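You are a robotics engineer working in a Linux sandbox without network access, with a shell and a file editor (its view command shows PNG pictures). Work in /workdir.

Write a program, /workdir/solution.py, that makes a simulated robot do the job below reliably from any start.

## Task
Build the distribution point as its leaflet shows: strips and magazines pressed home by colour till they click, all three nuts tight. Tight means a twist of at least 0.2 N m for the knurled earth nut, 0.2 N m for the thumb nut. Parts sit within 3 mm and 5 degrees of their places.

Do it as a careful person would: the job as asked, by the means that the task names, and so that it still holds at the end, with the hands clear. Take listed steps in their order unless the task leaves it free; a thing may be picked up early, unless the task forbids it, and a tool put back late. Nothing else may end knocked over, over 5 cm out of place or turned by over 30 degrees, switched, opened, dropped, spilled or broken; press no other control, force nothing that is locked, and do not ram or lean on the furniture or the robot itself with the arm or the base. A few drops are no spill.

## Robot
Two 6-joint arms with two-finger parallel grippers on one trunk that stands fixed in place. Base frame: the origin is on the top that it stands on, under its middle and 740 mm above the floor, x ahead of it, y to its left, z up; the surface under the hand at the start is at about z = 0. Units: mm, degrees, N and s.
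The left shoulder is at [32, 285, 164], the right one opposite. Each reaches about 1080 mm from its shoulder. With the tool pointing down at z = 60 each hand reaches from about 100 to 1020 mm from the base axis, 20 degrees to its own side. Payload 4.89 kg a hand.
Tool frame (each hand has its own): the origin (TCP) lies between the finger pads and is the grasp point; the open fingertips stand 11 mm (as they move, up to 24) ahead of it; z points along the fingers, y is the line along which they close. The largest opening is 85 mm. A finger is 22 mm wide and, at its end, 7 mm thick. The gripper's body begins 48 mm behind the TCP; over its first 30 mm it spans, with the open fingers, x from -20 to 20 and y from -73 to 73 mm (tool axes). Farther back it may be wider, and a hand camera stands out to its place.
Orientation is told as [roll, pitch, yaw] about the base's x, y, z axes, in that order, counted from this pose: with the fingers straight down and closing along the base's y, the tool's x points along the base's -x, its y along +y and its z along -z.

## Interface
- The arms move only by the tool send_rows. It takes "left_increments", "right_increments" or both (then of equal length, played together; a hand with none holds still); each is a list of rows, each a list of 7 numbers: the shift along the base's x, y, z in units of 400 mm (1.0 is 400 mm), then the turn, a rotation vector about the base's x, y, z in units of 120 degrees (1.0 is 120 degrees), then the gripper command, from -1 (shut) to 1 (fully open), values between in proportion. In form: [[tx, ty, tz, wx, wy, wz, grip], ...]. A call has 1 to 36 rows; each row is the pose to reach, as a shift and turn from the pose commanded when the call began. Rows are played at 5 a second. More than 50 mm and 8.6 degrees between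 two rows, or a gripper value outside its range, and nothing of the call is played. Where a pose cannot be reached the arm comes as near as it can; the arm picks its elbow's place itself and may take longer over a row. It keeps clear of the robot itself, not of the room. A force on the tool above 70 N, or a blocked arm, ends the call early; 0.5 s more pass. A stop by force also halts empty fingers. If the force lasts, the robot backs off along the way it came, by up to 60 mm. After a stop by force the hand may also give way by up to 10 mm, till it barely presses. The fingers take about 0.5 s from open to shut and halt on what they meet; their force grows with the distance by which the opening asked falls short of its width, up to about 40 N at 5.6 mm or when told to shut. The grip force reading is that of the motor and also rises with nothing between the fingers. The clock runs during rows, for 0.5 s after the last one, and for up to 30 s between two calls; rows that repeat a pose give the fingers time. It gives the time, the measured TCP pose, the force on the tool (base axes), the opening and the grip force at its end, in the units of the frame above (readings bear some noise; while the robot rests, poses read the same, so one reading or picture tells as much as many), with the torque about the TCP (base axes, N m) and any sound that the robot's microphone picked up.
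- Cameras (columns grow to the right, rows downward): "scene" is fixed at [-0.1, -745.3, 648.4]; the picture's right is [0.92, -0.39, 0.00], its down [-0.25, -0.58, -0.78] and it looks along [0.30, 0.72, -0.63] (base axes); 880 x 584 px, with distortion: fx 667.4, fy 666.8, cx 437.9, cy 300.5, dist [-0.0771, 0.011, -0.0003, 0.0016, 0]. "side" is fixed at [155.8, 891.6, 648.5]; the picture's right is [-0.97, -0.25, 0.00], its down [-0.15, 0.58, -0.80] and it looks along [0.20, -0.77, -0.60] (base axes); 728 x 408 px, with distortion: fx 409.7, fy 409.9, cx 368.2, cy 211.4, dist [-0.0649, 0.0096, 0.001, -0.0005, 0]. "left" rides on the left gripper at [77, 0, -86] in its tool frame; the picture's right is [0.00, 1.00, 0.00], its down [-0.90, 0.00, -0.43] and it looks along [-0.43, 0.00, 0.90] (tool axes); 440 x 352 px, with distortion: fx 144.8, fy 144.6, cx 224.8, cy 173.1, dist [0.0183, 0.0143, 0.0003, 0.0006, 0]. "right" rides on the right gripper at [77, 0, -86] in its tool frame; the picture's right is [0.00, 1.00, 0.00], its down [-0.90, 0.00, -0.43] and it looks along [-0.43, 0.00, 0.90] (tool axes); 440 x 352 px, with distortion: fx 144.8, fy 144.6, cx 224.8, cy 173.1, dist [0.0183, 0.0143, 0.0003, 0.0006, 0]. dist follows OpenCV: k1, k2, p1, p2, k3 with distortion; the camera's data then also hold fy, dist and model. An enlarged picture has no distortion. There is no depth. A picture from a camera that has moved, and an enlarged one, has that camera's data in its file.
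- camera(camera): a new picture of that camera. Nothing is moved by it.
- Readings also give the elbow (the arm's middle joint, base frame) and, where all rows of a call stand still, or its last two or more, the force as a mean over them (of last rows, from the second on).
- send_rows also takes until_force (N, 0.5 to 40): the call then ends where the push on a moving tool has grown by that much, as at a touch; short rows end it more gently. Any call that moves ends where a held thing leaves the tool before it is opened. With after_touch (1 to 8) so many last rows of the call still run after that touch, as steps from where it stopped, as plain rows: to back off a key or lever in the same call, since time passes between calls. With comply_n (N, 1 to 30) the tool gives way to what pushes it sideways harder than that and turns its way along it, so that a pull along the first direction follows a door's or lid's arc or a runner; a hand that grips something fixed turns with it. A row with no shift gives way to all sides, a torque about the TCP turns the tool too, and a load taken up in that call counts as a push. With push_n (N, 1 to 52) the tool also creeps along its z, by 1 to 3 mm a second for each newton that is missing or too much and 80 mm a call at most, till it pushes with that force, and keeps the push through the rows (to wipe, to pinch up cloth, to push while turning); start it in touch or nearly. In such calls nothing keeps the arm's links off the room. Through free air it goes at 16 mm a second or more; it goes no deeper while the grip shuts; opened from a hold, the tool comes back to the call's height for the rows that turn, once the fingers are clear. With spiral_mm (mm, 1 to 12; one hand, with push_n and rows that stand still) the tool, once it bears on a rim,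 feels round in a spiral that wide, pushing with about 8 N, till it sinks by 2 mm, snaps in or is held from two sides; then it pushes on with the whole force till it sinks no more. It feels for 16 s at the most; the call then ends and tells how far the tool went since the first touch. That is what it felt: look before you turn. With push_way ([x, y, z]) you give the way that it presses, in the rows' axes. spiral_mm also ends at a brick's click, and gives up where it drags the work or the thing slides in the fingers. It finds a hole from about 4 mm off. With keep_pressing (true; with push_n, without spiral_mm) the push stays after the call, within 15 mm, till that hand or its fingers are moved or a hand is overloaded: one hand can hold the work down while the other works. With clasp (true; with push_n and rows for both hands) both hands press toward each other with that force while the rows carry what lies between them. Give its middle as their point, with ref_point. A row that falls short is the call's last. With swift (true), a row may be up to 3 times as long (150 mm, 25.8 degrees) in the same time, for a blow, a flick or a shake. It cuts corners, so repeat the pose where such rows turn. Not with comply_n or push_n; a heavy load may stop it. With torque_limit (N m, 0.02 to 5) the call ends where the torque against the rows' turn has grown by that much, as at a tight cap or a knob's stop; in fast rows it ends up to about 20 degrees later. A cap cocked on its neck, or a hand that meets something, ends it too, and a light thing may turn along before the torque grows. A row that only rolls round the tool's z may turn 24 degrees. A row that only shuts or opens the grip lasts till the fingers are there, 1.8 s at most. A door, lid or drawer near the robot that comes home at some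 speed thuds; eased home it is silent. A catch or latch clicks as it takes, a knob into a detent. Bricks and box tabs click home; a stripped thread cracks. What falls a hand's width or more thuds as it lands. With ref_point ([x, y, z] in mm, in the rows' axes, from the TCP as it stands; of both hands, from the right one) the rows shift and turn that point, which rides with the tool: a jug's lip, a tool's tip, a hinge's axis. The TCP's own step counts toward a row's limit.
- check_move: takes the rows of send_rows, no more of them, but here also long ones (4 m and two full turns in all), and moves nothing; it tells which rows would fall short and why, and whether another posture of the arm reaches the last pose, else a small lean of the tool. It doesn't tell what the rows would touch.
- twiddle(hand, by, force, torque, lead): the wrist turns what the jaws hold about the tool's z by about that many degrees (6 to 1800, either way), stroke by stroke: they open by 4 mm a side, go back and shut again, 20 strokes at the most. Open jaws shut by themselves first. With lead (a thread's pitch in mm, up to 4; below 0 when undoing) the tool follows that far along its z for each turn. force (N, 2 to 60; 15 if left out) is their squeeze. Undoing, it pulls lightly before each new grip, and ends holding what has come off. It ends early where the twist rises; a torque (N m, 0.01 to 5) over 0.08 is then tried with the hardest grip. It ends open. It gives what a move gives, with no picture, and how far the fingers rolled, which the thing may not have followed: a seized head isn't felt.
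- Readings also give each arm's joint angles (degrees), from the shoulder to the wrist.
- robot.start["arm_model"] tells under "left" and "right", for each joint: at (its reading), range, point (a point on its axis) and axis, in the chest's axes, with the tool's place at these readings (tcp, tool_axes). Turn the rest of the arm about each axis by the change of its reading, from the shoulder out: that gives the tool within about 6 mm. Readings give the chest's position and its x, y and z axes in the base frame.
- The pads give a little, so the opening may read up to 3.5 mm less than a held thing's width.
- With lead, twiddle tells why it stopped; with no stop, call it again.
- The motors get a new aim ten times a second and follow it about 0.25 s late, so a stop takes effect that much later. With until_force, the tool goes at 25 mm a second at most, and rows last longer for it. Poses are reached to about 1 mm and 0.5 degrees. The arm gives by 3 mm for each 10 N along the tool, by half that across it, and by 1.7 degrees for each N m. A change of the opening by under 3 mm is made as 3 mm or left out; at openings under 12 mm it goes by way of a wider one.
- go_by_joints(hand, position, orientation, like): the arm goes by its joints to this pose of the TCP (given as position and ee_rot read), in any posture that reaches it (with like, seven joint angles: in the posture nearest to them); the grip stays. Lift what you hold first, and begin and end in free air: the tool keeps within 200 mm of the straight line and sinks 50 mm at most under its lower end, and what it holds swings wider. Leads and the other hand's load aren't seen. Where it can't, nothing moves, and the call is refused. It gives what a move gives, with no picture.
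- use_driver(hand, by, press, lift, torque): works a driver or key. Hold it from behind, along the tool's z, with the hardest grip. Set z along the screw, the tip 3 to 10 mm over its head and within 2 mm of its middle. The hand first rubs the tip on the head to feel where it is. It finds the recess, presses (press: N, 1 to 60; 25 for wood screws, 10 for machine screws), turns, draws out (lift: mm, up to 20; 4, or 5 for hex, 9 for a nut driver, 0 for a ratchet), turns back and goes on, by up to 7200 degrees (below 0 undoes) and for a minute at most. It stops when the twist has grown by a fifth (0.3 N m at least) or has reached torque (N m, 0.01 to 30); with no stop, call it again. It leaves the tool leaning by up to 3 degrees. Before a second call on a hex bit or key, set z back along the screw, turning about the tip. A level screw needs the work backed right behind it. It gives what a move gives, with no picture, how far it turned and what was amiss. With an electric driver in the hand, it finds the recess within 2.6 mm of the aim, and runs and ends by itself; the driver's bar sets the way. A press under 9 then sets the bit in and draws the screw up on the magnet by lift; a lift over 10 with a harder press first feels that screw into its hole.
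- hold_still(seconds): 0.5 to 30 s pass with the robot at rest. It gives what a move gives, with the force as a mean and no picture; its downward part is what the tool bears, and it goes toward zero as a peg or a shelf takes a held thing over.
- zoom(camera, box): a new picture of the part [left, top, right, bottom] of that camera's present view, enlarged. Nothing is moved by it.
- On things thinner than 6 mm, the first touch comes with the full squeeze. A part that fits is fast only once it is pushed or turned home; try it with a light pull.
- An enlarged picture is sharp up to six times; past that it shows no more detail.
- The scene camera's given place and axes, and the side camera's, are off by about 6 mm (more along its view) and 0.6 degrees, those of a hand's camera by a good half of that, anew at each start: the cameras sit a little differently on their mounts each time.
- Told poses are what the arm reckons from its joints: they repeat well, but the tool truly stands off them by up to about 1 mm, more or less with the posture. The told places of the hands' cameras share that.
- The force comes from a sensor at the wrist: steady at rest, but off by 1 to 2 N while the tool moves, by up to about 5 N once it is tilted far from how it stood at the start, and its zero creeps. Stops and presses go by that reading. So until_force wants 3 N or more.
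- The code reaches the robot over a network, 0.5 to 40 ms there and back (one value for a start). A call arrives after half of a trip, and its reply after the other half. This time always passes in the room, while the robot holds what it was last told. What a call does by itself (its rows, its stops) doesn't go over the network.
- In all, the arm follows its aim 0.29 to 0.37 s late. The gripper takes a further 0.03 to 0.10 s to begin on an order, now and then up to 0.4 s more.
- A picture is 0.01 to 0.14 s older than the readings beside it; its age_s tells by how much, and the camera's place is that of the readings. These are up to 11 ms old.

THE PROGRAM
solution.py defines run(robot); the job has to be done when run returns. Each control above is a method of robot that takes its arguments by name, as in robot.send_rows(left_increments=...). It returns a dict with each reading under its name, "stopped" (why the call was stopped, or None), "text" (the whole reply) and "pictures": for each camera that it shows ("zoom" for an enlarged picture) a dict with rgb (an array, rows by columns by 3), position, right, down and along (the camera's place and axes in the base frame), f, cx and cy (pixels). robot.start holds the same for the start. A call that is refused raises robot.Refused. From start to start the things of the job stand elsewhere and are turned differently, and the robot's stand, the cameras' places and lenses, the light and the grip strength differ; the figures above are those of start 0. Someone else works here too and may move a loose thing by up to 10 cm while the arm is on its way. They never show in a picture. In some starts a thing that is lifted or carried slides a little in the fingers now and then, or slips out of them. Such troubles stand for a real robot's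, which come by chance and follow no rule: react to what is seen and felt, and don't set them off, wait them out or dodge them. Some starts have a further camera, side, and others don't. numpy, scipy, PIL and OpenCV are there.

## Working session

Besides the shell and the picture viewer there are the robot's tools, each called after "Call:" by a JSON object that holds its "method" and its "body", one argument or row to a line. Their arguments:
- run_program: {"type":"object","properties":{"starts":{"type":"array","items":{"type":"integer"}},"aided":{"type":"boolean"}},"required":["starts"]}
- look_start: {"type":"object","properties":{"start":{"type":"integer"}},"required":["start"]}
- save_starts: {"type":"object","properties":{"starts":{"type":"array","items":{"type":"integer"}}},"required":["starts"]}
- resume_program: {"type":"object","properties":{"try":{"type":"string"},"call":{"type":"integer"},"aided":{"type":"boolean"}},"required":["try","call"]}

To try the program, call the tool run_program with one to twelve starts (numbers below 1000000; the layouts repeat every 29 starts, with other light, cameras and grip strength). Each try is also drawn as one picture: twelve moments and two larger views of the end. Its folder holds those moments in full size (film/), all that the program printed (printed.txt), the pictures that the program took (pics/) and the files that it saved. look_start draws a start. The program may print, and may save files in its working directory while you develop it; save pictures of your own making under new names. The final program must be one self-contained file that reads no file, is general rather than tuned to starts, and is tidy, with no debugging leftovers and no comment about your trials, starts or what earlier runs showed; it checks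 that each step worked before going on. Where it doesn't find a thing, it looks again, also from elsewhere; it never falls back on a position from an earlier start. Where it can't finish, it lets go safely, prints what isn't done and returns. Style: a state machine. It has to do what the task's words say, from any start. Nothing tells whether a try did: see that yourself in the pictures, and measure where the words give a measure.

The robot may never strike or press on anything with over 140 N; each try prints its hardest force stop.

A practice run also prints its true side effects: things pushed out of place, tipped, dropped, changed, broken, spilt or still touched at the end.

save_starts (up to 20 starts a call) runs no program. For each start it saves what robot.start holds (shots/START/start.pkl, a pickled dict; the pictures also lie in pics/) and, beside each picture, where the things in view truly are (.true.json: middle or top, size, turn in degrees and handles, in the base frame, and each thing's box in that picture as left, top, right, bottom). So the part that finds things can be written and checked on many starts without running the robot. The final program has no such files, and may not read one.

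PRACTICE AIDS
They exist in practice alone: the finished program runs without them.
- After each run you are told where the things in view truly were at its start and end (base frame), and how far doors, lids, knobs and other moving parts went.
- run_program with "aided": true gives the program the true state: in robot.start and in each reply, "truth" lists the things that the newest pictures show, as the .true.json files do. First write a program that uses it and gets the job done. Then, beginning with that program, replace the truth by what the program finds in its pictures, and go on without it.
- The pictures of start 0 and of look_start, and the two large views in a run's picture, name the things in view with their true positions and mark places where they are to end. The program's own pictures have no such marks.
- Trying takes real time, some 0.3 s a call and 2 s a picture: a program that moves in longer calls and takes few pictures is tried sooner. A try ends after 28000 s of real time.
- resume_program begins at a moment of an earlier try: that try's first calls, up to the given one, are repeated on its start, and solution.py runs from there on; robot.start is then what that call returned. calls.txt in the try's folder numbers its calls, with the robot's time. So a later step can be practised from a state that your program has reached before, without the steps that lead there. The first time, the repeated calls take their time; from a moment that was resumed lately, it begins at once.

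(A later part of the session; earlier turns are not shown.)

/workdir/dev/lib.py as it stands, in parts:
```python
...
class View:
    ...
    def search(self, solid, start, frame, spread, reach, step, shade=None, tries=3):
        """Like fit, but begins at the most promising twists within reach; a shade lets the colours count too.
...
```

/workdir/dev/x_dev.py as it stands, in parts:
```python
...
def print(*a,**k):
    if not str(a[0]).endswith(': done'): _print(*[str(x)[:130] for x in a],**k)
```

```bash
cd /workdir/dev; python3 sl.py 025_start33 148 232 | grep -v "lying first\|identify" | cut -c1-170; echo; python3 sl.py 025_start48 188 228 | grep -v "identify" | cut -c1-170
```

```text
see 151_58 learn_hold first grommet q=0.87 like=0.00/0.0 d=[-0.1 0.1 -0.3 0.1 -0.2 0.1] at=[455.9 -248.8 -0.1] yaw=27.1 up=[0 0 1] px=4.5 cpu=0.0
see 153_59 hold first grommet* q=0.89 like=0.00/0.0 d=[-0.1 0 0.1 0 0 -0] at=[456.1 -248.7 70.1] yaw=27.2 up=[0 0 1] px=4.6 cpu=0.0
STATE carry first grommet right t=311 call=153 way=(0,31) hold=[-0.2 0.1 -0.2 0.1 -0.2 0]
see 156_60 lying case q=0.88 like=0.85/0.7 d=[-2.4 -0.5 -0.5 0.1 0.2 -0] at=[318.5 80.8 -0.5] yaw=-94.8 up=[0 0 1] px=0.9 cpu=0.6
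see 157_61 hold first grommet* q=0.84 like=0.00/0.0 d=[0 0 0.0 0 0.0 0] at=[220.4 21.3 120.4] yaw=84.9 up=[0 0 1] px=4.6 cpu=0.0
STATE line_up first grommet right t=315 call=158 way=(0,31) hold=[-0.2 0.1 -0.2 0.1 -0.2 0]
see 161_62 hold first grommet* q=0.83 like=0.00/0.0 d=[0 0 0 0 0 0] at=[221.2 23.9 45.6] yaw=85.2 up=[0 0 1] px=4.6 cpu=0.0
see 162_63 seat case q=0.98 like=0.00/0.0 d=[0 -0.5 0 0 0 -0] at=[318.0 80.8 -0.6] yaw=-94.9 up=[0 0 1] px=2.9 cpu=0.1
STATE press first grommet right t=320 call=163 way=(0,31) hold=[-0.2 0.1 -0.2 0.1 -0.1 0]
sink 6.0 -> height 19.91 side [0.5 -1.1]
sink 12.0 -> height 19.71 side [0.5 -1.3]
sink 18 -> height 2.01 side [0.1 -1.3]
TROUBLE in press: it did not go home,and is 2.0 mm over its seat
STATE recover first grommet right t=328 call=167 way=(0,31) hold=[-0.2 0.1 -0.2 0.1 -0.1 0]
STATE carry first grommet right t=333 call=169 way=(0,31) hold=[-0.2 0.1 -0.2 0.1 -0.1 0]
see 173_64 lying case q=0.87 like=0.81/1.0 d=[3.6 -0.2 -0.4 0 -0.2 0] at=[317.5 76.9 -0.4] yaw=-94.9 up=[0 0 1] px=1.0 cpu=0.7
see 174_65 hold first grommet* q=0.86 like=0.00/0.0 d=[0 0 0 0 0 -0.1] at=[220.3 22.7 117.8] yaw=-94.5 up=[0 0 1] px=4.6 cpu=0.0
STATE line_up first grommet right t=340 call=175 way=(0,31) hold=[-0.2 0.1 -0.2 0.1 -0.1 -0]
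see 178_66 hold first grommet* q=0.89 like=0.00/0.0 d=[0 0 0 -0.1 0 0] at=[220.1 19.7 45.6] yaw=-95.0 up=[0 0 1] px=4.6 cpu=0.0
see 179_67 seat case q=0.91 like=0.00/0.0 d=[0.6 0.1 -1.3 0 0 0.1] at=[317.5 76.4 -1.8] yaw=-94.7 up=[0 0 1] px=4.0 cpu=0.1
see 181_68 hold first grommet* q=0.88 like=0.00/0.0 d=[0 0 0 -0.1 -0.1 -0] at=[220.1 19.7 44.7] yaw=-95.0 up=[0 0 1] px=4.6 cpu=0.0
see 182_69 seat case q=0.92 like=0.00/0.0 d=[0.1 0.1 -0.6 0 0 -0] at=[317.6 76.2 -2.4] yaw=-94.8 up=[0 0 1] px=4.0 cpu=0.1
see 184_70 hold first grommet* q=0.88 like=0.00/0.0 d=[0 0 0 0 0 -0] at=[221.3 19.0 43.6] yaw=-95.0 up=[0 0 1] px=4.6 cpu=0.0
see 185_71 seat case q=0.92 like=0.00/0.0 d=[0 0 -0.2 0 0.0 -0.1] at=[317.7 76.1 -2.6] yaw=-94.9 up=[0 0 1] px=4.0 cpu=0.1
STATE press first grommet right t=348 call=186 way=(0,31) hold=[-0.2 0 -0.2 0 -0.2 -0.1]
sink 6.0 -> height 20.68 side [0.4 2]
sink 12.0 -> height 3.58 side [0.6 2.1]
sink 18 -> height 3.58 side [0.6 2]
TROUBLE in press: it did not go home,and is 3.6 mm over its seat
STATE recover first grommet right t=354 call=189 way=(0,31) hold=[-0.2 0 -0.2 0 -0.2 -0.1]
STATE carry first grommet right t=359 call=191 way=(0,31) hold=[-0.2 0 -0.2 0 -0.2 -0.1]
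see 194_72 lying case q=0.87 like=0.82/0.9 d=[0 -0.3 -0.6 0 -0.1 0.2] at=[317.4 76.2 -0.6] yaw=-94.6 up=[0 0 1] px=1.1 cpu=0.7
see 195_73 hold first grommet* q=0.85 like=0.00/0.0 d=[0 0 0 0 0.1 0] at=[220.1 17.3 115.9] yaw=-94.9 up=[0 0 1] px=4.6 cpu=0.0
STATE line_up first grommet right t=360 call=196 way=(0,31) hold=[-0.2 0 -0.2 0 -0.1 -0.1]
see 199_74 hold first grommet* q=0.85 like=0.00/0.0 d=[0 0 0 0 -0.1 -0] at=[220.0 18.6 45.5] yaw=-94.9 up=[0 0 1] px=4.6 cpu=0.0
see 200_75 seat case q=0.93 like=0.00/0.0 d=[0.6 0 -1.5 0 0 0] at=[317.4 75.5 -2.1] yaw=-94.6 up=[0 0 1] px=4.0 cpu=0.1
see 202_76 hold first grommet* q=0.85 like=0.00/0.0 d=[0 0 0.0 0 0 0] at=[220.4 18.3 44.3] yaw=-94.4 up=[0 0 1] px=4.6 cpu=0.0
see 203_77 seat case q=0.96 like=0.00/0.0 d=[0.1 0.4 -0.2 0 0 0] at=[317.7 75.4 -2.4] yaw=-94.6 up=[0 0 1] px=4.0 cpu=0.1
STATE press first grommet right t=367 call=204 way=(0,31) hold=[-0.1 0 -0.2 -0.1 -0.2 -0.1]
sink 6.0 -> height 21.34 side [0.8 1.8]
sink 12.0 -> height 20.64 side [0.9 1.5]
sink 18 -> height 3.34 side [2.8 -0.4]
TROUBLE in press: it did not go home,and is 3.3 mm over its seat
STATE recover first grommet right t=391 call=208 way=(0,31) hold=[-0.1 0 -0.2 -0.1 -0.2 -0.1]
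STATE carry first grommet right t=395 call=210 way=(0,31) hold=[-0.1 0 -0.2 -0.1 -0.2 -0.1]
STATE put_down first grommet right t=395 call=210 way=(0,31) hold=[-0.1 0 -0.2 -0.1 -0.2 -0.1]
STATE let_go first grommet right t=400 call=213 way=(0,31) hold=[-0.1 0 -0.2 -0.1 -0.2 -0.1]
STATE approach first grommet right t=412 call=217 way=(0,31)
STATE grip first grommet left t=421 call=223 way=(0,31)
see 229_80 learn_hold first grommet q=0.77 like=0.00/0.0 d=[0.2 -0.2 -0.4 -0.8 0 0.3] at=[420.4 -282.4 0.9] yaw=-0.3 up=[0 0 1] px=4.6 cpu=0.0
see 231_81 hold first grommet* q=0.89 like=0.00/0.0 d=[-0.1 0 0.1 0 0.0 -0] at=[420.6 -282.1 70.7] yaw=-0.3 up=[0 0 1] px=4.5 cpu=0.0
STATE carry first grommet left t=431 call=231 way=(0,31) hold=[0.1 -0.2 -0.3 -0.7 0 0.2]

see 188_67 lying second grommet q=0.92 like=0.94/1.0 d=[0.1 -0.5 0.6 0 -0.2 -0] at=[474.6 -495.1 0.6] yaw=47.0 up=[0 0 1] px=5.9 cpu=0.1
see 191_68 learn_hold second grommet q=0.86 like=0.00/0.0 d=[0.1 -0.1 -0.4 -0.2 0.3 -0] at=[474.6 -494.2 1] yaw=46.7 up=[0 0 1] px=4.6 cpu=0.0
see 193_69 hold second grommet* q=0.82 like=0.00/0.0 d=[0 0 0.0 0 0.0 0] at=[474.5 -494.3 70.8] yaw=46.6 up=[0 0 1] px=4.6 cpu=0.0
STATE carry second grommet right t=375 call=193 way=(0,31) hold=[0 -0.1 -0.4 -0.2 0.3 0]
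see 196_70 lying case q=0.85 like=0.81/0.9 d=[-1.4 -0.1 0.5 0 0.2 0.1] at=[284.4 -235.6 0.5] yaw=-80.5 up=[0 0 1] px=1.1 cpu=0.7
see 197_71 hold second grommet* q=0.59 like=0.00/0.0 d=[0.6 0.1 0.3 0.1 0.2 -0.1] at=[182.9 -189.2 119.8] yaw=99.8 up=[0 0 1] px=4.6 cpu=0.0
see 197_72 hold second grommet* q=0.82 like=0.00/0.0 d=[0.1 0.1 2.4 0.1 -0.5 -0.1] at=[182.9 -188.5 117.7] yaw=99.8 up=[0 0 1] px=4.5 cpu=0.0
STATE line_up second grommet right t=380 call=198 way=(0,31) hold=[0.2 0 2.0 -0.1 -0.2 -0.1]
see 201_73 hold second grommet* q=0.76 like=0.00/0.0 d=[0 0 0.0 0 -0.2 -0] at=[183.3 -186.9 46.9] yaw=99.3 up=[0 0 1] px=4.6 cpu=0.0
see 202_74 seat case q=0.99 like=0.00/0.0 d=[0.6 0.1 0.6 -0.1 0 0.1] at=[284.7 -235.9 1] yaw=-80.3 up=[0 0 1] px=4.1 cpu=0.1
STATE press second grommet right t=385 call=203 way=(0,31) hold=[0.2 0 2.0 -0.1 -0.3 -0.1]
sink 6.0 -> height -6.10 side [0 0]
sink 18 -> height -6.64 side [0.4 0.2]
TROUBLE in press: it did not go home,and is -6.6 mm over its seat
STATE recover second grommet right t=390 call=205 way=(0,31) hold=[0.2 0 2.0 -0.1 -0.3 -0.1]
STATE carry second grommet right t=395 call=207 way=(0,31) hold=[0.2 0 2.0 -0.1 -0.3 -0.1]
see 211_75 lying case q=0.87 like=0.81/0.7 d=[1.0 -0.1 1.1 0.1 0 -0.1] at=[285.0 -237.1 1.1] yaw=-80.5 up=[0 0 1] px=1.0 cpu=0.8
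see 212_76 hold second grommet* q=0.43 like=0.00/0.0 d=[0 0 0 0 -0.1 0] at=[183.2 -186.7 122.4] yaw=-80.2 up=[0 0 1] px=4.6 cpu=0.0
see 212_77 hold second grommet* q=0.86 like=0.00/0.0 d=[0.3 0 -5.4 0.1 -0.3 0.1] at=[183.2 -186.6 127.8] yaw=-80.2 up=[0 0 1] px=4.8 cpu=0.1
STATE line_up second grommet right t=402 call=213 way=(0,31) hold=[0.5 0 -3.4 0 -0.6 -0]
see 216_78 hold second grommet* q=0.83 like=0.00/0.0 d=[0 0 0 0.0 0.1 -0.1] at=[183.2 -188.3 46.6] yaw=-80.7 up=[0 0 1] px=4.6 cpu=0.0
see 217_79 seat case q=0.97 like=0.00/0.0 d=[-0.3 -0.1 -0.3 -0.1 -0.1 -0] at=[284.8 -237.0 0.8] yaw=-80.5 up=[0 0 1] px=2.9 cpu=0.1
STATE press second grommet right t=408 call=218 way=(0,31) hold=[0.5 0 -3.4 0.1 -0.6 -0.1]
sink 6.0 -> height 17.89 side [0 0.3]
sink 12.0 -> height 16.59 side [-0.1 0.4]
sink 18 -> height -0.41 side [2.4 -2.2]
height -0.41
STATE release second grommet right t=431 call=222 way=(0,31) hold=[0.5 0 -3.4 0.1 -0.6 -0.1]
STATE check second grommet right t=437 call=225 way=(0,31)
see 226_80 lying case q=0.90 like=0.85/0.7 d=[1.2 2.3 1.3 0.1 0 0.3] at=[287.2 -237.7 1.3] yaw=-80.2 up=[0 0 1] px=1.0 cpu=0.7
see 227_81 seated second grommet q=0.93 like=0.94/0.9 d=[0.1 0.6 0.6 0 0 -0.1] at=[186.1 -189.3 13.8] yaw=-80.3 up=[0 0 1] px=4.4 cpu=0.2
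STATE approach green strip right t=437 call=227 way=None
```

```bash
cd /workdir/runs; for r in 01[89]_* 02[0-5]_*; do [ -f $r/log.txt ] || continue; python3 - "$r" <<'E'
import sys,re
r=sys.argv[1]; out=[]
for l in open(r+'/log.txt'):
    m=re.search(r'see (\d+)_\d+ identify (case|cover)~ q=([\d.]+) like=(\S+) .* at=\[(\S+) (\S+)',l)
    if m and int(m[1])<125 and float(m[3])>0.6: out.append(f'{m[2][:3]}{m[3]}@{float(m[5]):.0f},{float(m[6]):.0f}')
print(r,' '.join(out))
E
done
```

```text
018_start0 
018_start1 
018_start10 
018_start2 
019_start0 
019_start1 
019_start10 
019_start2 
020_start0 cas0.63@602,2 cas0.63@590,14 cas0.61@602,2 cas0.64@590,14 cov0.62@607,2 cas0.72@281,116 cas0.85@281,116 cov0.62@282,121 cov0.61@465,-793 cov0.85@280,390
020_start2 cas0.77@307,95 cas0.89@307,95 cov0.63@311,95 cas0.63@167,-695 cas0.62@179,-683 cas0.64@167,-695 cas0.66@630,-36 cas0.61@642,-48 cas0.66@630,-36 cas0.66@642,-48 cov0.64@630,-39 cov0.80@308,380 cov0.89@308,380
020_start3 cas0.77@331,-35 cas0.91@331,-35 cov0.64@335,-37 cov0.83@236,231
020_start5 cas0.74@261,116 cas0.87@261,116 cov0.63@578,-13 cov0.61@466,-791 cov0.80@285,391
021_start12 cas0.87@304,61 cov0.63@307,64 cov0.62@651,-36 cas0.62@165,-694 cov0.80@364,334 cas0.62@638,182 cov0.80@364,334 cas0.62@514,-841 cov0.65@515,-841 cas0.62@135,-698 cas0.61@147,-706 cov0.62@137,-1046 cas0.63@165,-694
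021_start14 cas0.87@296,-80 cov0.68@298,-80 cas0.64@636,-248 cov0.62@638,-247 cov0.81@186,177
021_start6 cas0.88@323,-44 cov0.86@334,252
021_start9 cas0.86@323,87 cov0.89@360,358
022_start23 cas0.67@623,-9 cov0.67@625,-0 cas0.89@320,98 cas0.63@178,-683 cas0.65@631,114 cas0.61@627,70 cov0.63@628,70 cov0.77@300,362 cas0.64@633,199 cas0.64@513,-842 cov0.62@514,-841 cas0.64@177,-679 cas0.64@165,-707
022_start25 cas0.91@333,-34 cov0.81@163,204
022_start27 cas0.64@572,18 cov0.61@573,40 cas0.87@207,111 cas0.63@127,-634 cov0.63@129,-632 cov0.88@326,388
022_start28 cas0.87@302,-44 cov0.61@304,-45 cov0.67@248,213 cov0.89@245,214
023_start16 cas0.83@308,-430 cov0.67@232,-152 cov0.79@231,-152 cov0.77@231,-152 cas0.63@630,-561
023_start19 cas0.85@288,-237 cov0.84@296,68
023_start20 cas0.85@280,-313 cas0.63@633,-246 cov0.62@245,-1 cov0.80@245,-1 cov0.81@245,-0
023_start56 cas0.65@575,22 cov0.67@593,18 cas0.88@209,112 cas0.62@465,-794 cov0.86@326,391
025_start33 cas0.90@322,78 cas0.64@166,-694 cov0.61@179,-699 cas0.62@628,-39 cov0.81@360,359
025_start45 cas0.80@310,-430 cov0.69@232,-152 cas0.61@180,-1184
025_start48 cas0.88@289,-235 cov0.84@296,71
025_start49 cas0.61@631,-247 cas0.83@279,-314 cov0.87@245,-2
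```

```bash
cd /workdir/dev; cat fv.py; sed -n 1,269p c_vision.py
```

```text
# load fits.pkl records as Views
import pickle,sys,numpy as np,cv2
sys.path.insert(0,'/workdir/dev')
from lib import *
def records(run):
    out=[]
    with open(f'/workdir/runs/{run}/fits.pkl','rb') as f:
        while True:
            try: out.append(pickle.load(f))
            except Exception: break
    return out
def view_of(r,screens=True):
    c=r['cam']; v=View(dict(rgb=cv2.imdecode(r['rgb'],1),f=r['f'],cx=r['centre'][0],cy=r['centre'][1],right=c[:3,0],down=c[:3,1],along=c[:3,2],position=c[:3,3]),np.eye(4))
    v.free=cv2.imdecode(r['free'],0)
    if screens: v.screens=[(Solid([(l[0],h[0],l[1],h[1],l[2],h[2],'~') for l,h in zip(lo,hi)]),p) for lo,hi,p in r['screens']]
    return v
THINGS={t.name:t for t in [Thing('case',CASE,'grey')]+make_parts()}
def f1(v): return '['+' '.join('%5.1f'%x for x in v)+']'
def draw(view,solid,at,text='',z=1):
    im=np.ascontiguousarray(view.rgb[:,:,::-1]); im=cv2.resize(im,None,fx=z,fy=z,interpolation=cv2.INTER_CUBIC)
    if at is not None:
        P,_=view.outline(solid,at,0)
        for u in (view.project(P)+0.5)*z-0.5: cv2.circle(im,(int(u[0]*16),int(u[1]*16)),8,(255,0,255),-1,cv2.LINE_AA,4)
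    cv2.putText(im,text,(2,12),0,0.42,(0,255,255),1,cv2.LINE_AA); return im
def mont(ims,c,out='/workdir/pics/m.png'):
    h=max(i.shape[0] for i in ims); w=max(i.shape[1] for i in ims)
    M=np.zeros(((len(ims)+c-1)//c*h,c*w,3),np.uint8)
    for i,im in enumerate(ims): M[i//c*h:i//c*h+im.shape[0],i%c*w:i%c*w+im.shape[1]]=im
    cv2.imwrite(out,M)

# ------------------------------------------------------------------------------------------------ vision

SHADES = ("green", "orange", "blue", "brass", "black", "white", "grey", "wood")
CELL = 2.5                      # the pitch of maps of the table


def camera_pose(picture):
    axes = np.c_[picture["right"], picture["down"], picture["along"]]
    return pose(Rotation.from_matrix(axes).as_matrix(), picture["position"])


def sample(image, pixels, smooth=cv2.INTER_LINEAR):
    """The image's values at an (m, n, 2) array of pixels."""
    return cv2.remap(image, np.ascontiguousarray(pixels, np.float32), None, smooth, borderMode=cv2.BORDER_REPLICATE)


def twists_within(reach, step):
    """Twists on a grid that reaches so far to both sides in each of the six directions."""
    counts = np.round(np.divide(reach, step)).astype(int)
    return lattice(*[np.arange(-n, n + 1) for n in counts]).reshape(-1, 6) * np.asarray(step, float)


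def twisted(start, frame, twist):
    """The pose after a twist that is given in the frame's axes and about its origin."""
    return frame @ from_twist(twist) @ inv(frame) @ start


def shades_of(rgb):
    """How much each pixel looks like each of the SHADES, with the table's wood as the reference."""
    red, green, blue = np.log(cv2.GaussianBlur(rgb.astype(np.float32), (0, 0), 0.5) + 10).transpose(2, 0, 1)
    warm, cold, light = red - green, blue - green, (red + green + blue) / 3
    woody = (np.abs(warm - 0.15) < 0.12) & (np.abs(cold + 0.26) < 0.12)
    if woody.mean() > 0.08:
        warm, cold = warm - np.median(warm[woody]) + 0.17, cold - np.median(cold[woody]) - 0.24
        light = light - np.median(light[woody])
    else:
        light = light - np.median(light)
    chroma = np.hypot(warm, cold)
    neutral, dark = ramp(chroma, 0.2, 0.1), ramp(light, -0.5, -0.8)
    return np.array([ramp(np.minimum(-warm, -warm - 1.2 * cold), 0.08, 0.2),
                     ramp(warm, 0.27, 0.38) * ramp(cold, -0.1, -0.2),
                     ramp(cold, 0.12, 0.28),
                     ramp(-cold - 1.4 * warm, 0.07, 0.17) * ramp(warm, -0.08, -0.02),
                     dark * ramp(chroma, 0.45, 0.35),
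                     neutral * ramp(light, -0.3, 0.0),
                     neutral * (1 - dark),
                     ramp(np.hypot(warm - 0.17, cold + 0.24), 0.14, 0.07) * (1 - dark)])


class View:
    """An enlarged picture of a hand camera, and the ways to lay a model over it."""

    def __init__(self, picture, mount):
        self.rgb = picture["rgb"]
        self.size = np.array(self.rgb.shape[1::-1])
        self.f, self.centre = picture["f"], np.array([picture["cx"], picture["cy"]])
        self.pose = camera_pose(picture) @ mount
        self.eye = self.pose[:3, 3]
        self.tone = self.rgb.astype(np.float32)
        grain = np.median(np.abs(self.tone - cv2.GaussianBlur(self.tone, (0, 0), 1.2))[::3, ::3])
        self.tone *= 0.9 / max(grain, 0.9)
        self.shades = shades_of(self.rgb)
        self.free = np.ones(self.rgb.shape[:2], np.uint8)       # pixels that the robot does not fill
        self.screens = []                                       # (solid, pose) of what may stand in the way

    def blank_out(self, balls):
        angle = np.radians(np.arange(0, 360, 30))[:, None]
        for *middle, radius in balls:
            if apply(inv(self.pose), middle)[2] > radius + 20:
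                first = unit(np.cross(middle - self.eye, self.pose[:3, 0]))
                second = unit(np.cross(middle - self.eye, first))
                rim = self.project(middle + (radius + 3) * (first * np.cos(angle) + second * np.sin(angle)))
                cv2.fillConvexPoly(self.free, rim.round().astype(np.int32), 0)

    def project(self, points):
        local = apply(inv(self.pose), points)
        return local[..., :2] / np.maximum(local[..., 2:], 1.0) * self.f + self.centre

    def project_twisted(self, points, frame, twists):
        """Pixels of the points for each of the twists."""
        seen = inv(self.pose) @ frame
        turns = seen[:3, :3] @ Rotation.from_rotvec(twists[:, 3:], degrees=True).as_matrix()
        local = apply(inv(frame), points).astype(np.float32) @ turns.transpose(0, 2, 1).astype(np.float32)
        local += apply(seen, twists[:, :3])[:, None].astype(np.float32)
        return local[..., :2] / local[..., 2:] * np.float32(self.f) + self.centre.astype(np.float32)

    def rays(self, pixels):
        """The lines of sight through the pixels, each as a long vector from the eye."""
        return 2000 * np.c_[(pixels - self.centre) / self.f, np.ones(len(pixels))] @ self.pose[:3, :3].T

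    def scale(self, point):
        """Pixels to a millimetre at this point."""
        return self.f / max(apply(inv(self.pose), point)[2], 1.0)

    def indices(self, pixels):
        """The rows and columns of the nearest pixels."""
        nearest = np.clip(pixels + 0.5, 0, self.size - 1).astype(int)
        return nearest[..., 1], nearest[..., 0]

    def covers(self, pixels, border=0.0):
        inside = ((pixels >= border) & (pixels <= self.size - 1 - border)).all(-1)
        return inside & (self.free[self.indices(pixels)] > 0)

    def shows(self, points, border=0.0):
        """Which points lie in the picture with nothing known in front of them."""
        shown = self.covers(self.project(points), border)
        for solid, at in self.screens:
            shown &= solid.first_hit(apply(inv(at), points), apply(inv(at), self.eye), 1.0)[0] < 0
        return shown

    # colours

    def plan(self, shade, cells):
        """The shade at each of a map's cells, and which of them the picture covers."""
        pixels = self.project(cells)
        return sample(self.shades[SHADES.index(shade)], pixels), self.covers(pixels)

    def notice(self, shade, patch, count):
        """The likeliest places (score, x, y, yaw) of a patch of this shade with another shade round it."""
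        length, width, height, border = patch
        cells = lattice(np.arange(-100, 760, CELL), self.eye[1] + np.arange(-450, 450, CELL), [height])[:, :, 0]
        amount, covered = self.plan(shade, cells)
        amount = (amount * covered).astype(np.float32)
        reach = np.arange(-math.ceil(math.hypot(length, width) / 2 / CELL) - 4, 1) * CELL
        offsets = lattice(*[np.r_[reach, -reach[-2::-1]]] * 2)
        yaws, scores = np.arange(0, 180, 180 if length == width else 7.5), []
        for yaw in yaws:
            beyond = (np.abs(offsets @ turn(Z, yaw)[:2, :2]) - (length / 2, width / 2)).max(2)
            inside, around = ramp(beyond, 1.25, -1.25) * (beyond >= -border), 1.0 * ((beyond > 3) & (beyond < 9))
            scores.append(cv2.filter2D(amount, -1, inside / inside.sum() - around / around.sum()))
        best, places = np.max(scores, 0), []
        while len(places) < count and best.max() > 0.18:
            row, column = np.unravel_index(best.argmax(), best.shape)
            yaw = yaws[np.argmax([score[row, column] for score in scores])]
            places.append((best[row, column], *cells[row, column, :2], yaw))
            along = (cells[..., :2] - cells[row, column, :2]) @ turn(Z, yaw)[:2, :2]
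            best[(np.abs(along) < (0.7 * length, 0.8 * width)).all(2)] = 0
        return places

    def surface(self, solid, at, shade, count=2500):
        """Points of the solid's visible surface and of a halo round it, their shades and weights, and the share shown."""
        corners = self.project(apply(at, solid.corners))
        halo = 4 * self.scale(apply(at, solid.bounds.mean(0)))
        low, high = corners.min(0) - halo, corners.max(0) + halo
        step = math.sqrt(np.prod(high - low) / count)
        pixels = lattice(np.arange(low[0], high[0], step), np.arange(low[1], high[1], step)).reshape(-1, 2)
        rays = self.rays(pixels)
        eye, ends = apply(inv(at), self.eye), apply(inv(at), self.eye + rays)
        near, depth = solid.first_hit(eye, ends, 3.5)
        rays, ends, depth = rays[near >= 0], ends[near >= 0], depth[near >= 0]
        piece, inner = solid.first_hit(eye, ends)
        points = self.eye + rays * np.where(piece >= 0, inner, depth)[:, None]
        shades = np.array([SHADES.index(name.strip("~")) for name in solid.colours + [shade]])[piece]
        shown = self.shows(points)
        inside = shown & (piece >= 0)
        weights = 1 / np.sqrt(np.bincount(shades[inside], minlength=len(SHADES)) + count / 125)[shades]
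        weights *= np.where(piece >= 0, 1.0, -0.7) / max(weights[inside].sum(), math.sqrt(count) / 50)
        return points[shown], shades[shown], weights[shown], inside.sum() / max((piece >= 0).sum(), 1)

    def likeness(self, solid, at, shade):
        """How well the picture's colours fit the solid (1 at best), and the share of it that is in view."""
        points, shades, weights, shown = self.surface(solid, at, shade)
        return self.shades[(shades, *self.indices(self.project(points)))] @ weights, shown

    # edges

    def outline(self, solid, at, border):
        """The solid's visible edge points, and the edges' normals in the picture."""
        eye = apply(inv(at), self.eye)
        points, tangents, outward = solid.edges_from(eye)
        free = solid.first_hit(points + 0.1 * (outward + unit(eye - points)), eye)[0] < 0
        points, ahead = apply(at, points[free]), apply(at, (points + 0.1 * tangents)[free])
        shown = self.shows(points, border)
        return points[shown], unit(self.project(ahead[shown]) - self.project(points[shown]))[:, ::-1] * (1, -1)

    def nearest_edges(self, pixels, normals, reach):
        """How far along each normal the picture has an edge, and how strong that is."""
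        steps = np.arange(-reach - 1, reach + 1.01, 0.5)
        lines = pixels[:, None] + steps[:, None] * normals[:, None]
        along = (normals[:, ::-1] * (1, -1))[:, None]
        profile = sum(sample(self.tone, lines + k * along, cv2.INTER_CUBIC) for k in range(-2, 3)) / 5
        slope = np.linalg.norm(profile[:, 3:] - profile[:, :-3], axis=2) / 1.5
        steps = (steps[3:] + steps[:-3]) / 2
        peaks = (slope[:, 1:-1] > slope[:, :-2]) & (slope[:, 1:-1] >= slope[:, 2:])
        merit = peaks * np.sqrt(slope[:, 1:-1]) * np.exp(-0.5 * (steps[1:-1] / (0.6 * reach)) ** 2)
        best, rows = merit.argmax(1) + 1, np.arange(len(pixels))
        before, top, after = slope[rows, best - 1], slope[rows, best], slope[rows, best + 1]
        offsets = steps[best] + 0.25 * (before - after) / np.minimum(before - 2 * top + after, -1e-6)
        return np.where(peaks.any(1), offsets, reach), np.where(peaks.any(1), top, 0.0)

    def fit(self, solid, start, frame, spread, reach=1.5, twist=(0,) * 6):
        """Fits a pose to the edges within reach (mm); spread is its uncertainty in the frame's six directions.

        Gives the pose, and the share of the solid's edges that the picture bears out.
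        """
        twist, spread, share = np.array(twist, float), np.array(spread, float), 0.0
        scale = self.scale(apply(start, solid.bounds.mean(0)))
        fine = max(1.5, 0.5 * scale)
        for window in [*np.geomspace(max(reach * scale, fine), fine, 4), fine]:
            points, normals = self.outline(solid, twisted(start, frame, twist), window + 3)
            if len(points) < 12:
                return start, 0.0
            offsets, strength = self.nearest_edges(self.project(points), normals, window)
            nudged = self.project_twisted(points, frame, np.vstack([np.zeros(6), 0.1 * np.eye(6)]))
            slopes = ((nudged[1:] - nudged[0]) * normals).sum(2).T / 0.1
            trust = np.clip((strength - 1.5) / 6, 0, 1) * 60 / len(points) / (fine / 5) ** 2
            step = np.zeros(6)
            for width in np.geomspace(window, max(window / 3, fine / 2), 4):
                weights = trust / (1 + ((offsets - slopes @ step) / width) ** 2) ** 2
                step = np.linalg.solve(slopes.T @ (slopes * weights[:, None]) + np.diag(spread ** -2.0),
                                       slopes.T @ (weights * offsets) - twist / spread ** 2)
            twist += step
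            share = np.mean((np.abs(offsets - slopes @ step) < 0.45 * fine) & (strength > 2.5))
        return twisted(start, frame, twist), share

    def edge_field(self):
        """The direction of the edge at each pixel, as a vector at the doubled angle."""
        soft = cv2.GaussianBlur(self.tone, (0, 0), 0.9)
        across, down = (cv2.Sobel(soft, cv2.CV_32F, *order) / 8 for order in ((1, 0), (0, 1)))
        tensor = np.dstack([(across ** 2 - down ** 2).sum(2), (2 * across * down).sum(2)])
        return tensor / (np.linalg.norm(tensor, axis=2, keepdims=True) + 16)

    def trace(self, solid, at):
        """A copy of the solid that has the edges which this picture shows on it."""
        grid = lattice(*[np.arange(4.0, n - 4, 3) for n in self.size]).reshape(-1, 2)
        eye = apply(inv(at), self.eye)
        grid = grid[solid.first_hit(eye, apply(inv(at), self.eye + self.rays(grid)), 1.0)[0] >= 0]
        field = self.edge_field[self.indices(grid)]
        angle = np.arctan2(field[:, 1], field[:, 0]) / 2
        normals = np.c_[np.cos(angle), np.sin(angle)]
        offsets, strength = self.nearest_edges(grid, normals, 1.5)
        pixels = grid + offsets[:, None] * normals
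        rays, beside = (self.rays(p) for p in (pixels, pixels + normals[:, ::-1] * (1, -1)))
        depth = solid.first_hit(eye, apply(inv(at), self.eye + rays), 0.4)[1]
        clear = np.isfinite(depth) & (strength > 4) & (np.linalg.norm(field, axis=1) > 0.35)
        points = self.eye + rays[clear] * depth[clear, None]
        shown = self.shows(points)
        return solid.with_edges(apply(inv(at), points[shown]), unit(beside - rays)[clear][shown] @ at[:3, :3])

    def search(self, solid, start, frame, spread, reach, step, shade=None, tries=3):
        """Like fit, but begins at the most promising twists within reach; a shade lets the colours count too.

        Gives the pose and how well it fits (1 at best).
        """
        twists, coarse = twists_within(reach, step), max(step[:2])
        blur = max(0.8, 0.4 * coarse * self.scale(apply(start, solid.bounds.mean(0))))
        field = cv2.GaussianBlur(self.edge_field, (0, 0), blur)
        scores = np.full(len(twists), -1.0)
        for turned in np.unique(twists[:, 3:], axis=0):
            members, middle = (twists[:, 3:] == turned).all(1), np.r_[0, 0, 0, turned]
            at, shifts = twisted(start, frame, middle), twists[members] - middle
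            points, normals = self.outline(solid, at, 2)
            if len(points) < 12:
                continue
            keep = slice(None, None, 1 + len(points) // 250)
            wanted = np.c_[normals[keep, 0] ** 2 - normals[keep, 1] ** 2, 2 * normals[keep, 0] * normals[keep, 1]]
            scores[members] = (sample(field, self.project_twisted(points[keep], frame, shifts)) * wanted).sum(2).mean(1)
            if shade:
                points, shades, weights, _ = self.surface(solid, at, shade, 500)
                scores[members] += self.shades[(shades, *self.indices(self.project_twisted(points, frame, shifts)))] @ weights
        results = []
        for _ in range(min(tries, len(twists))):
            best = twists[scores.argmax()]
            at, share = self.fit(solid, start, frame, spread, coarse, best)
            results.append((at, (share + self.likeness(solid, at, shade)[0]) / 2 if shade else share))
            scores[(np.abs(twists - best) < 1.5 * np.array(step)).all(1)] = -2
        return max(results, key=lambda result: result[1])
```

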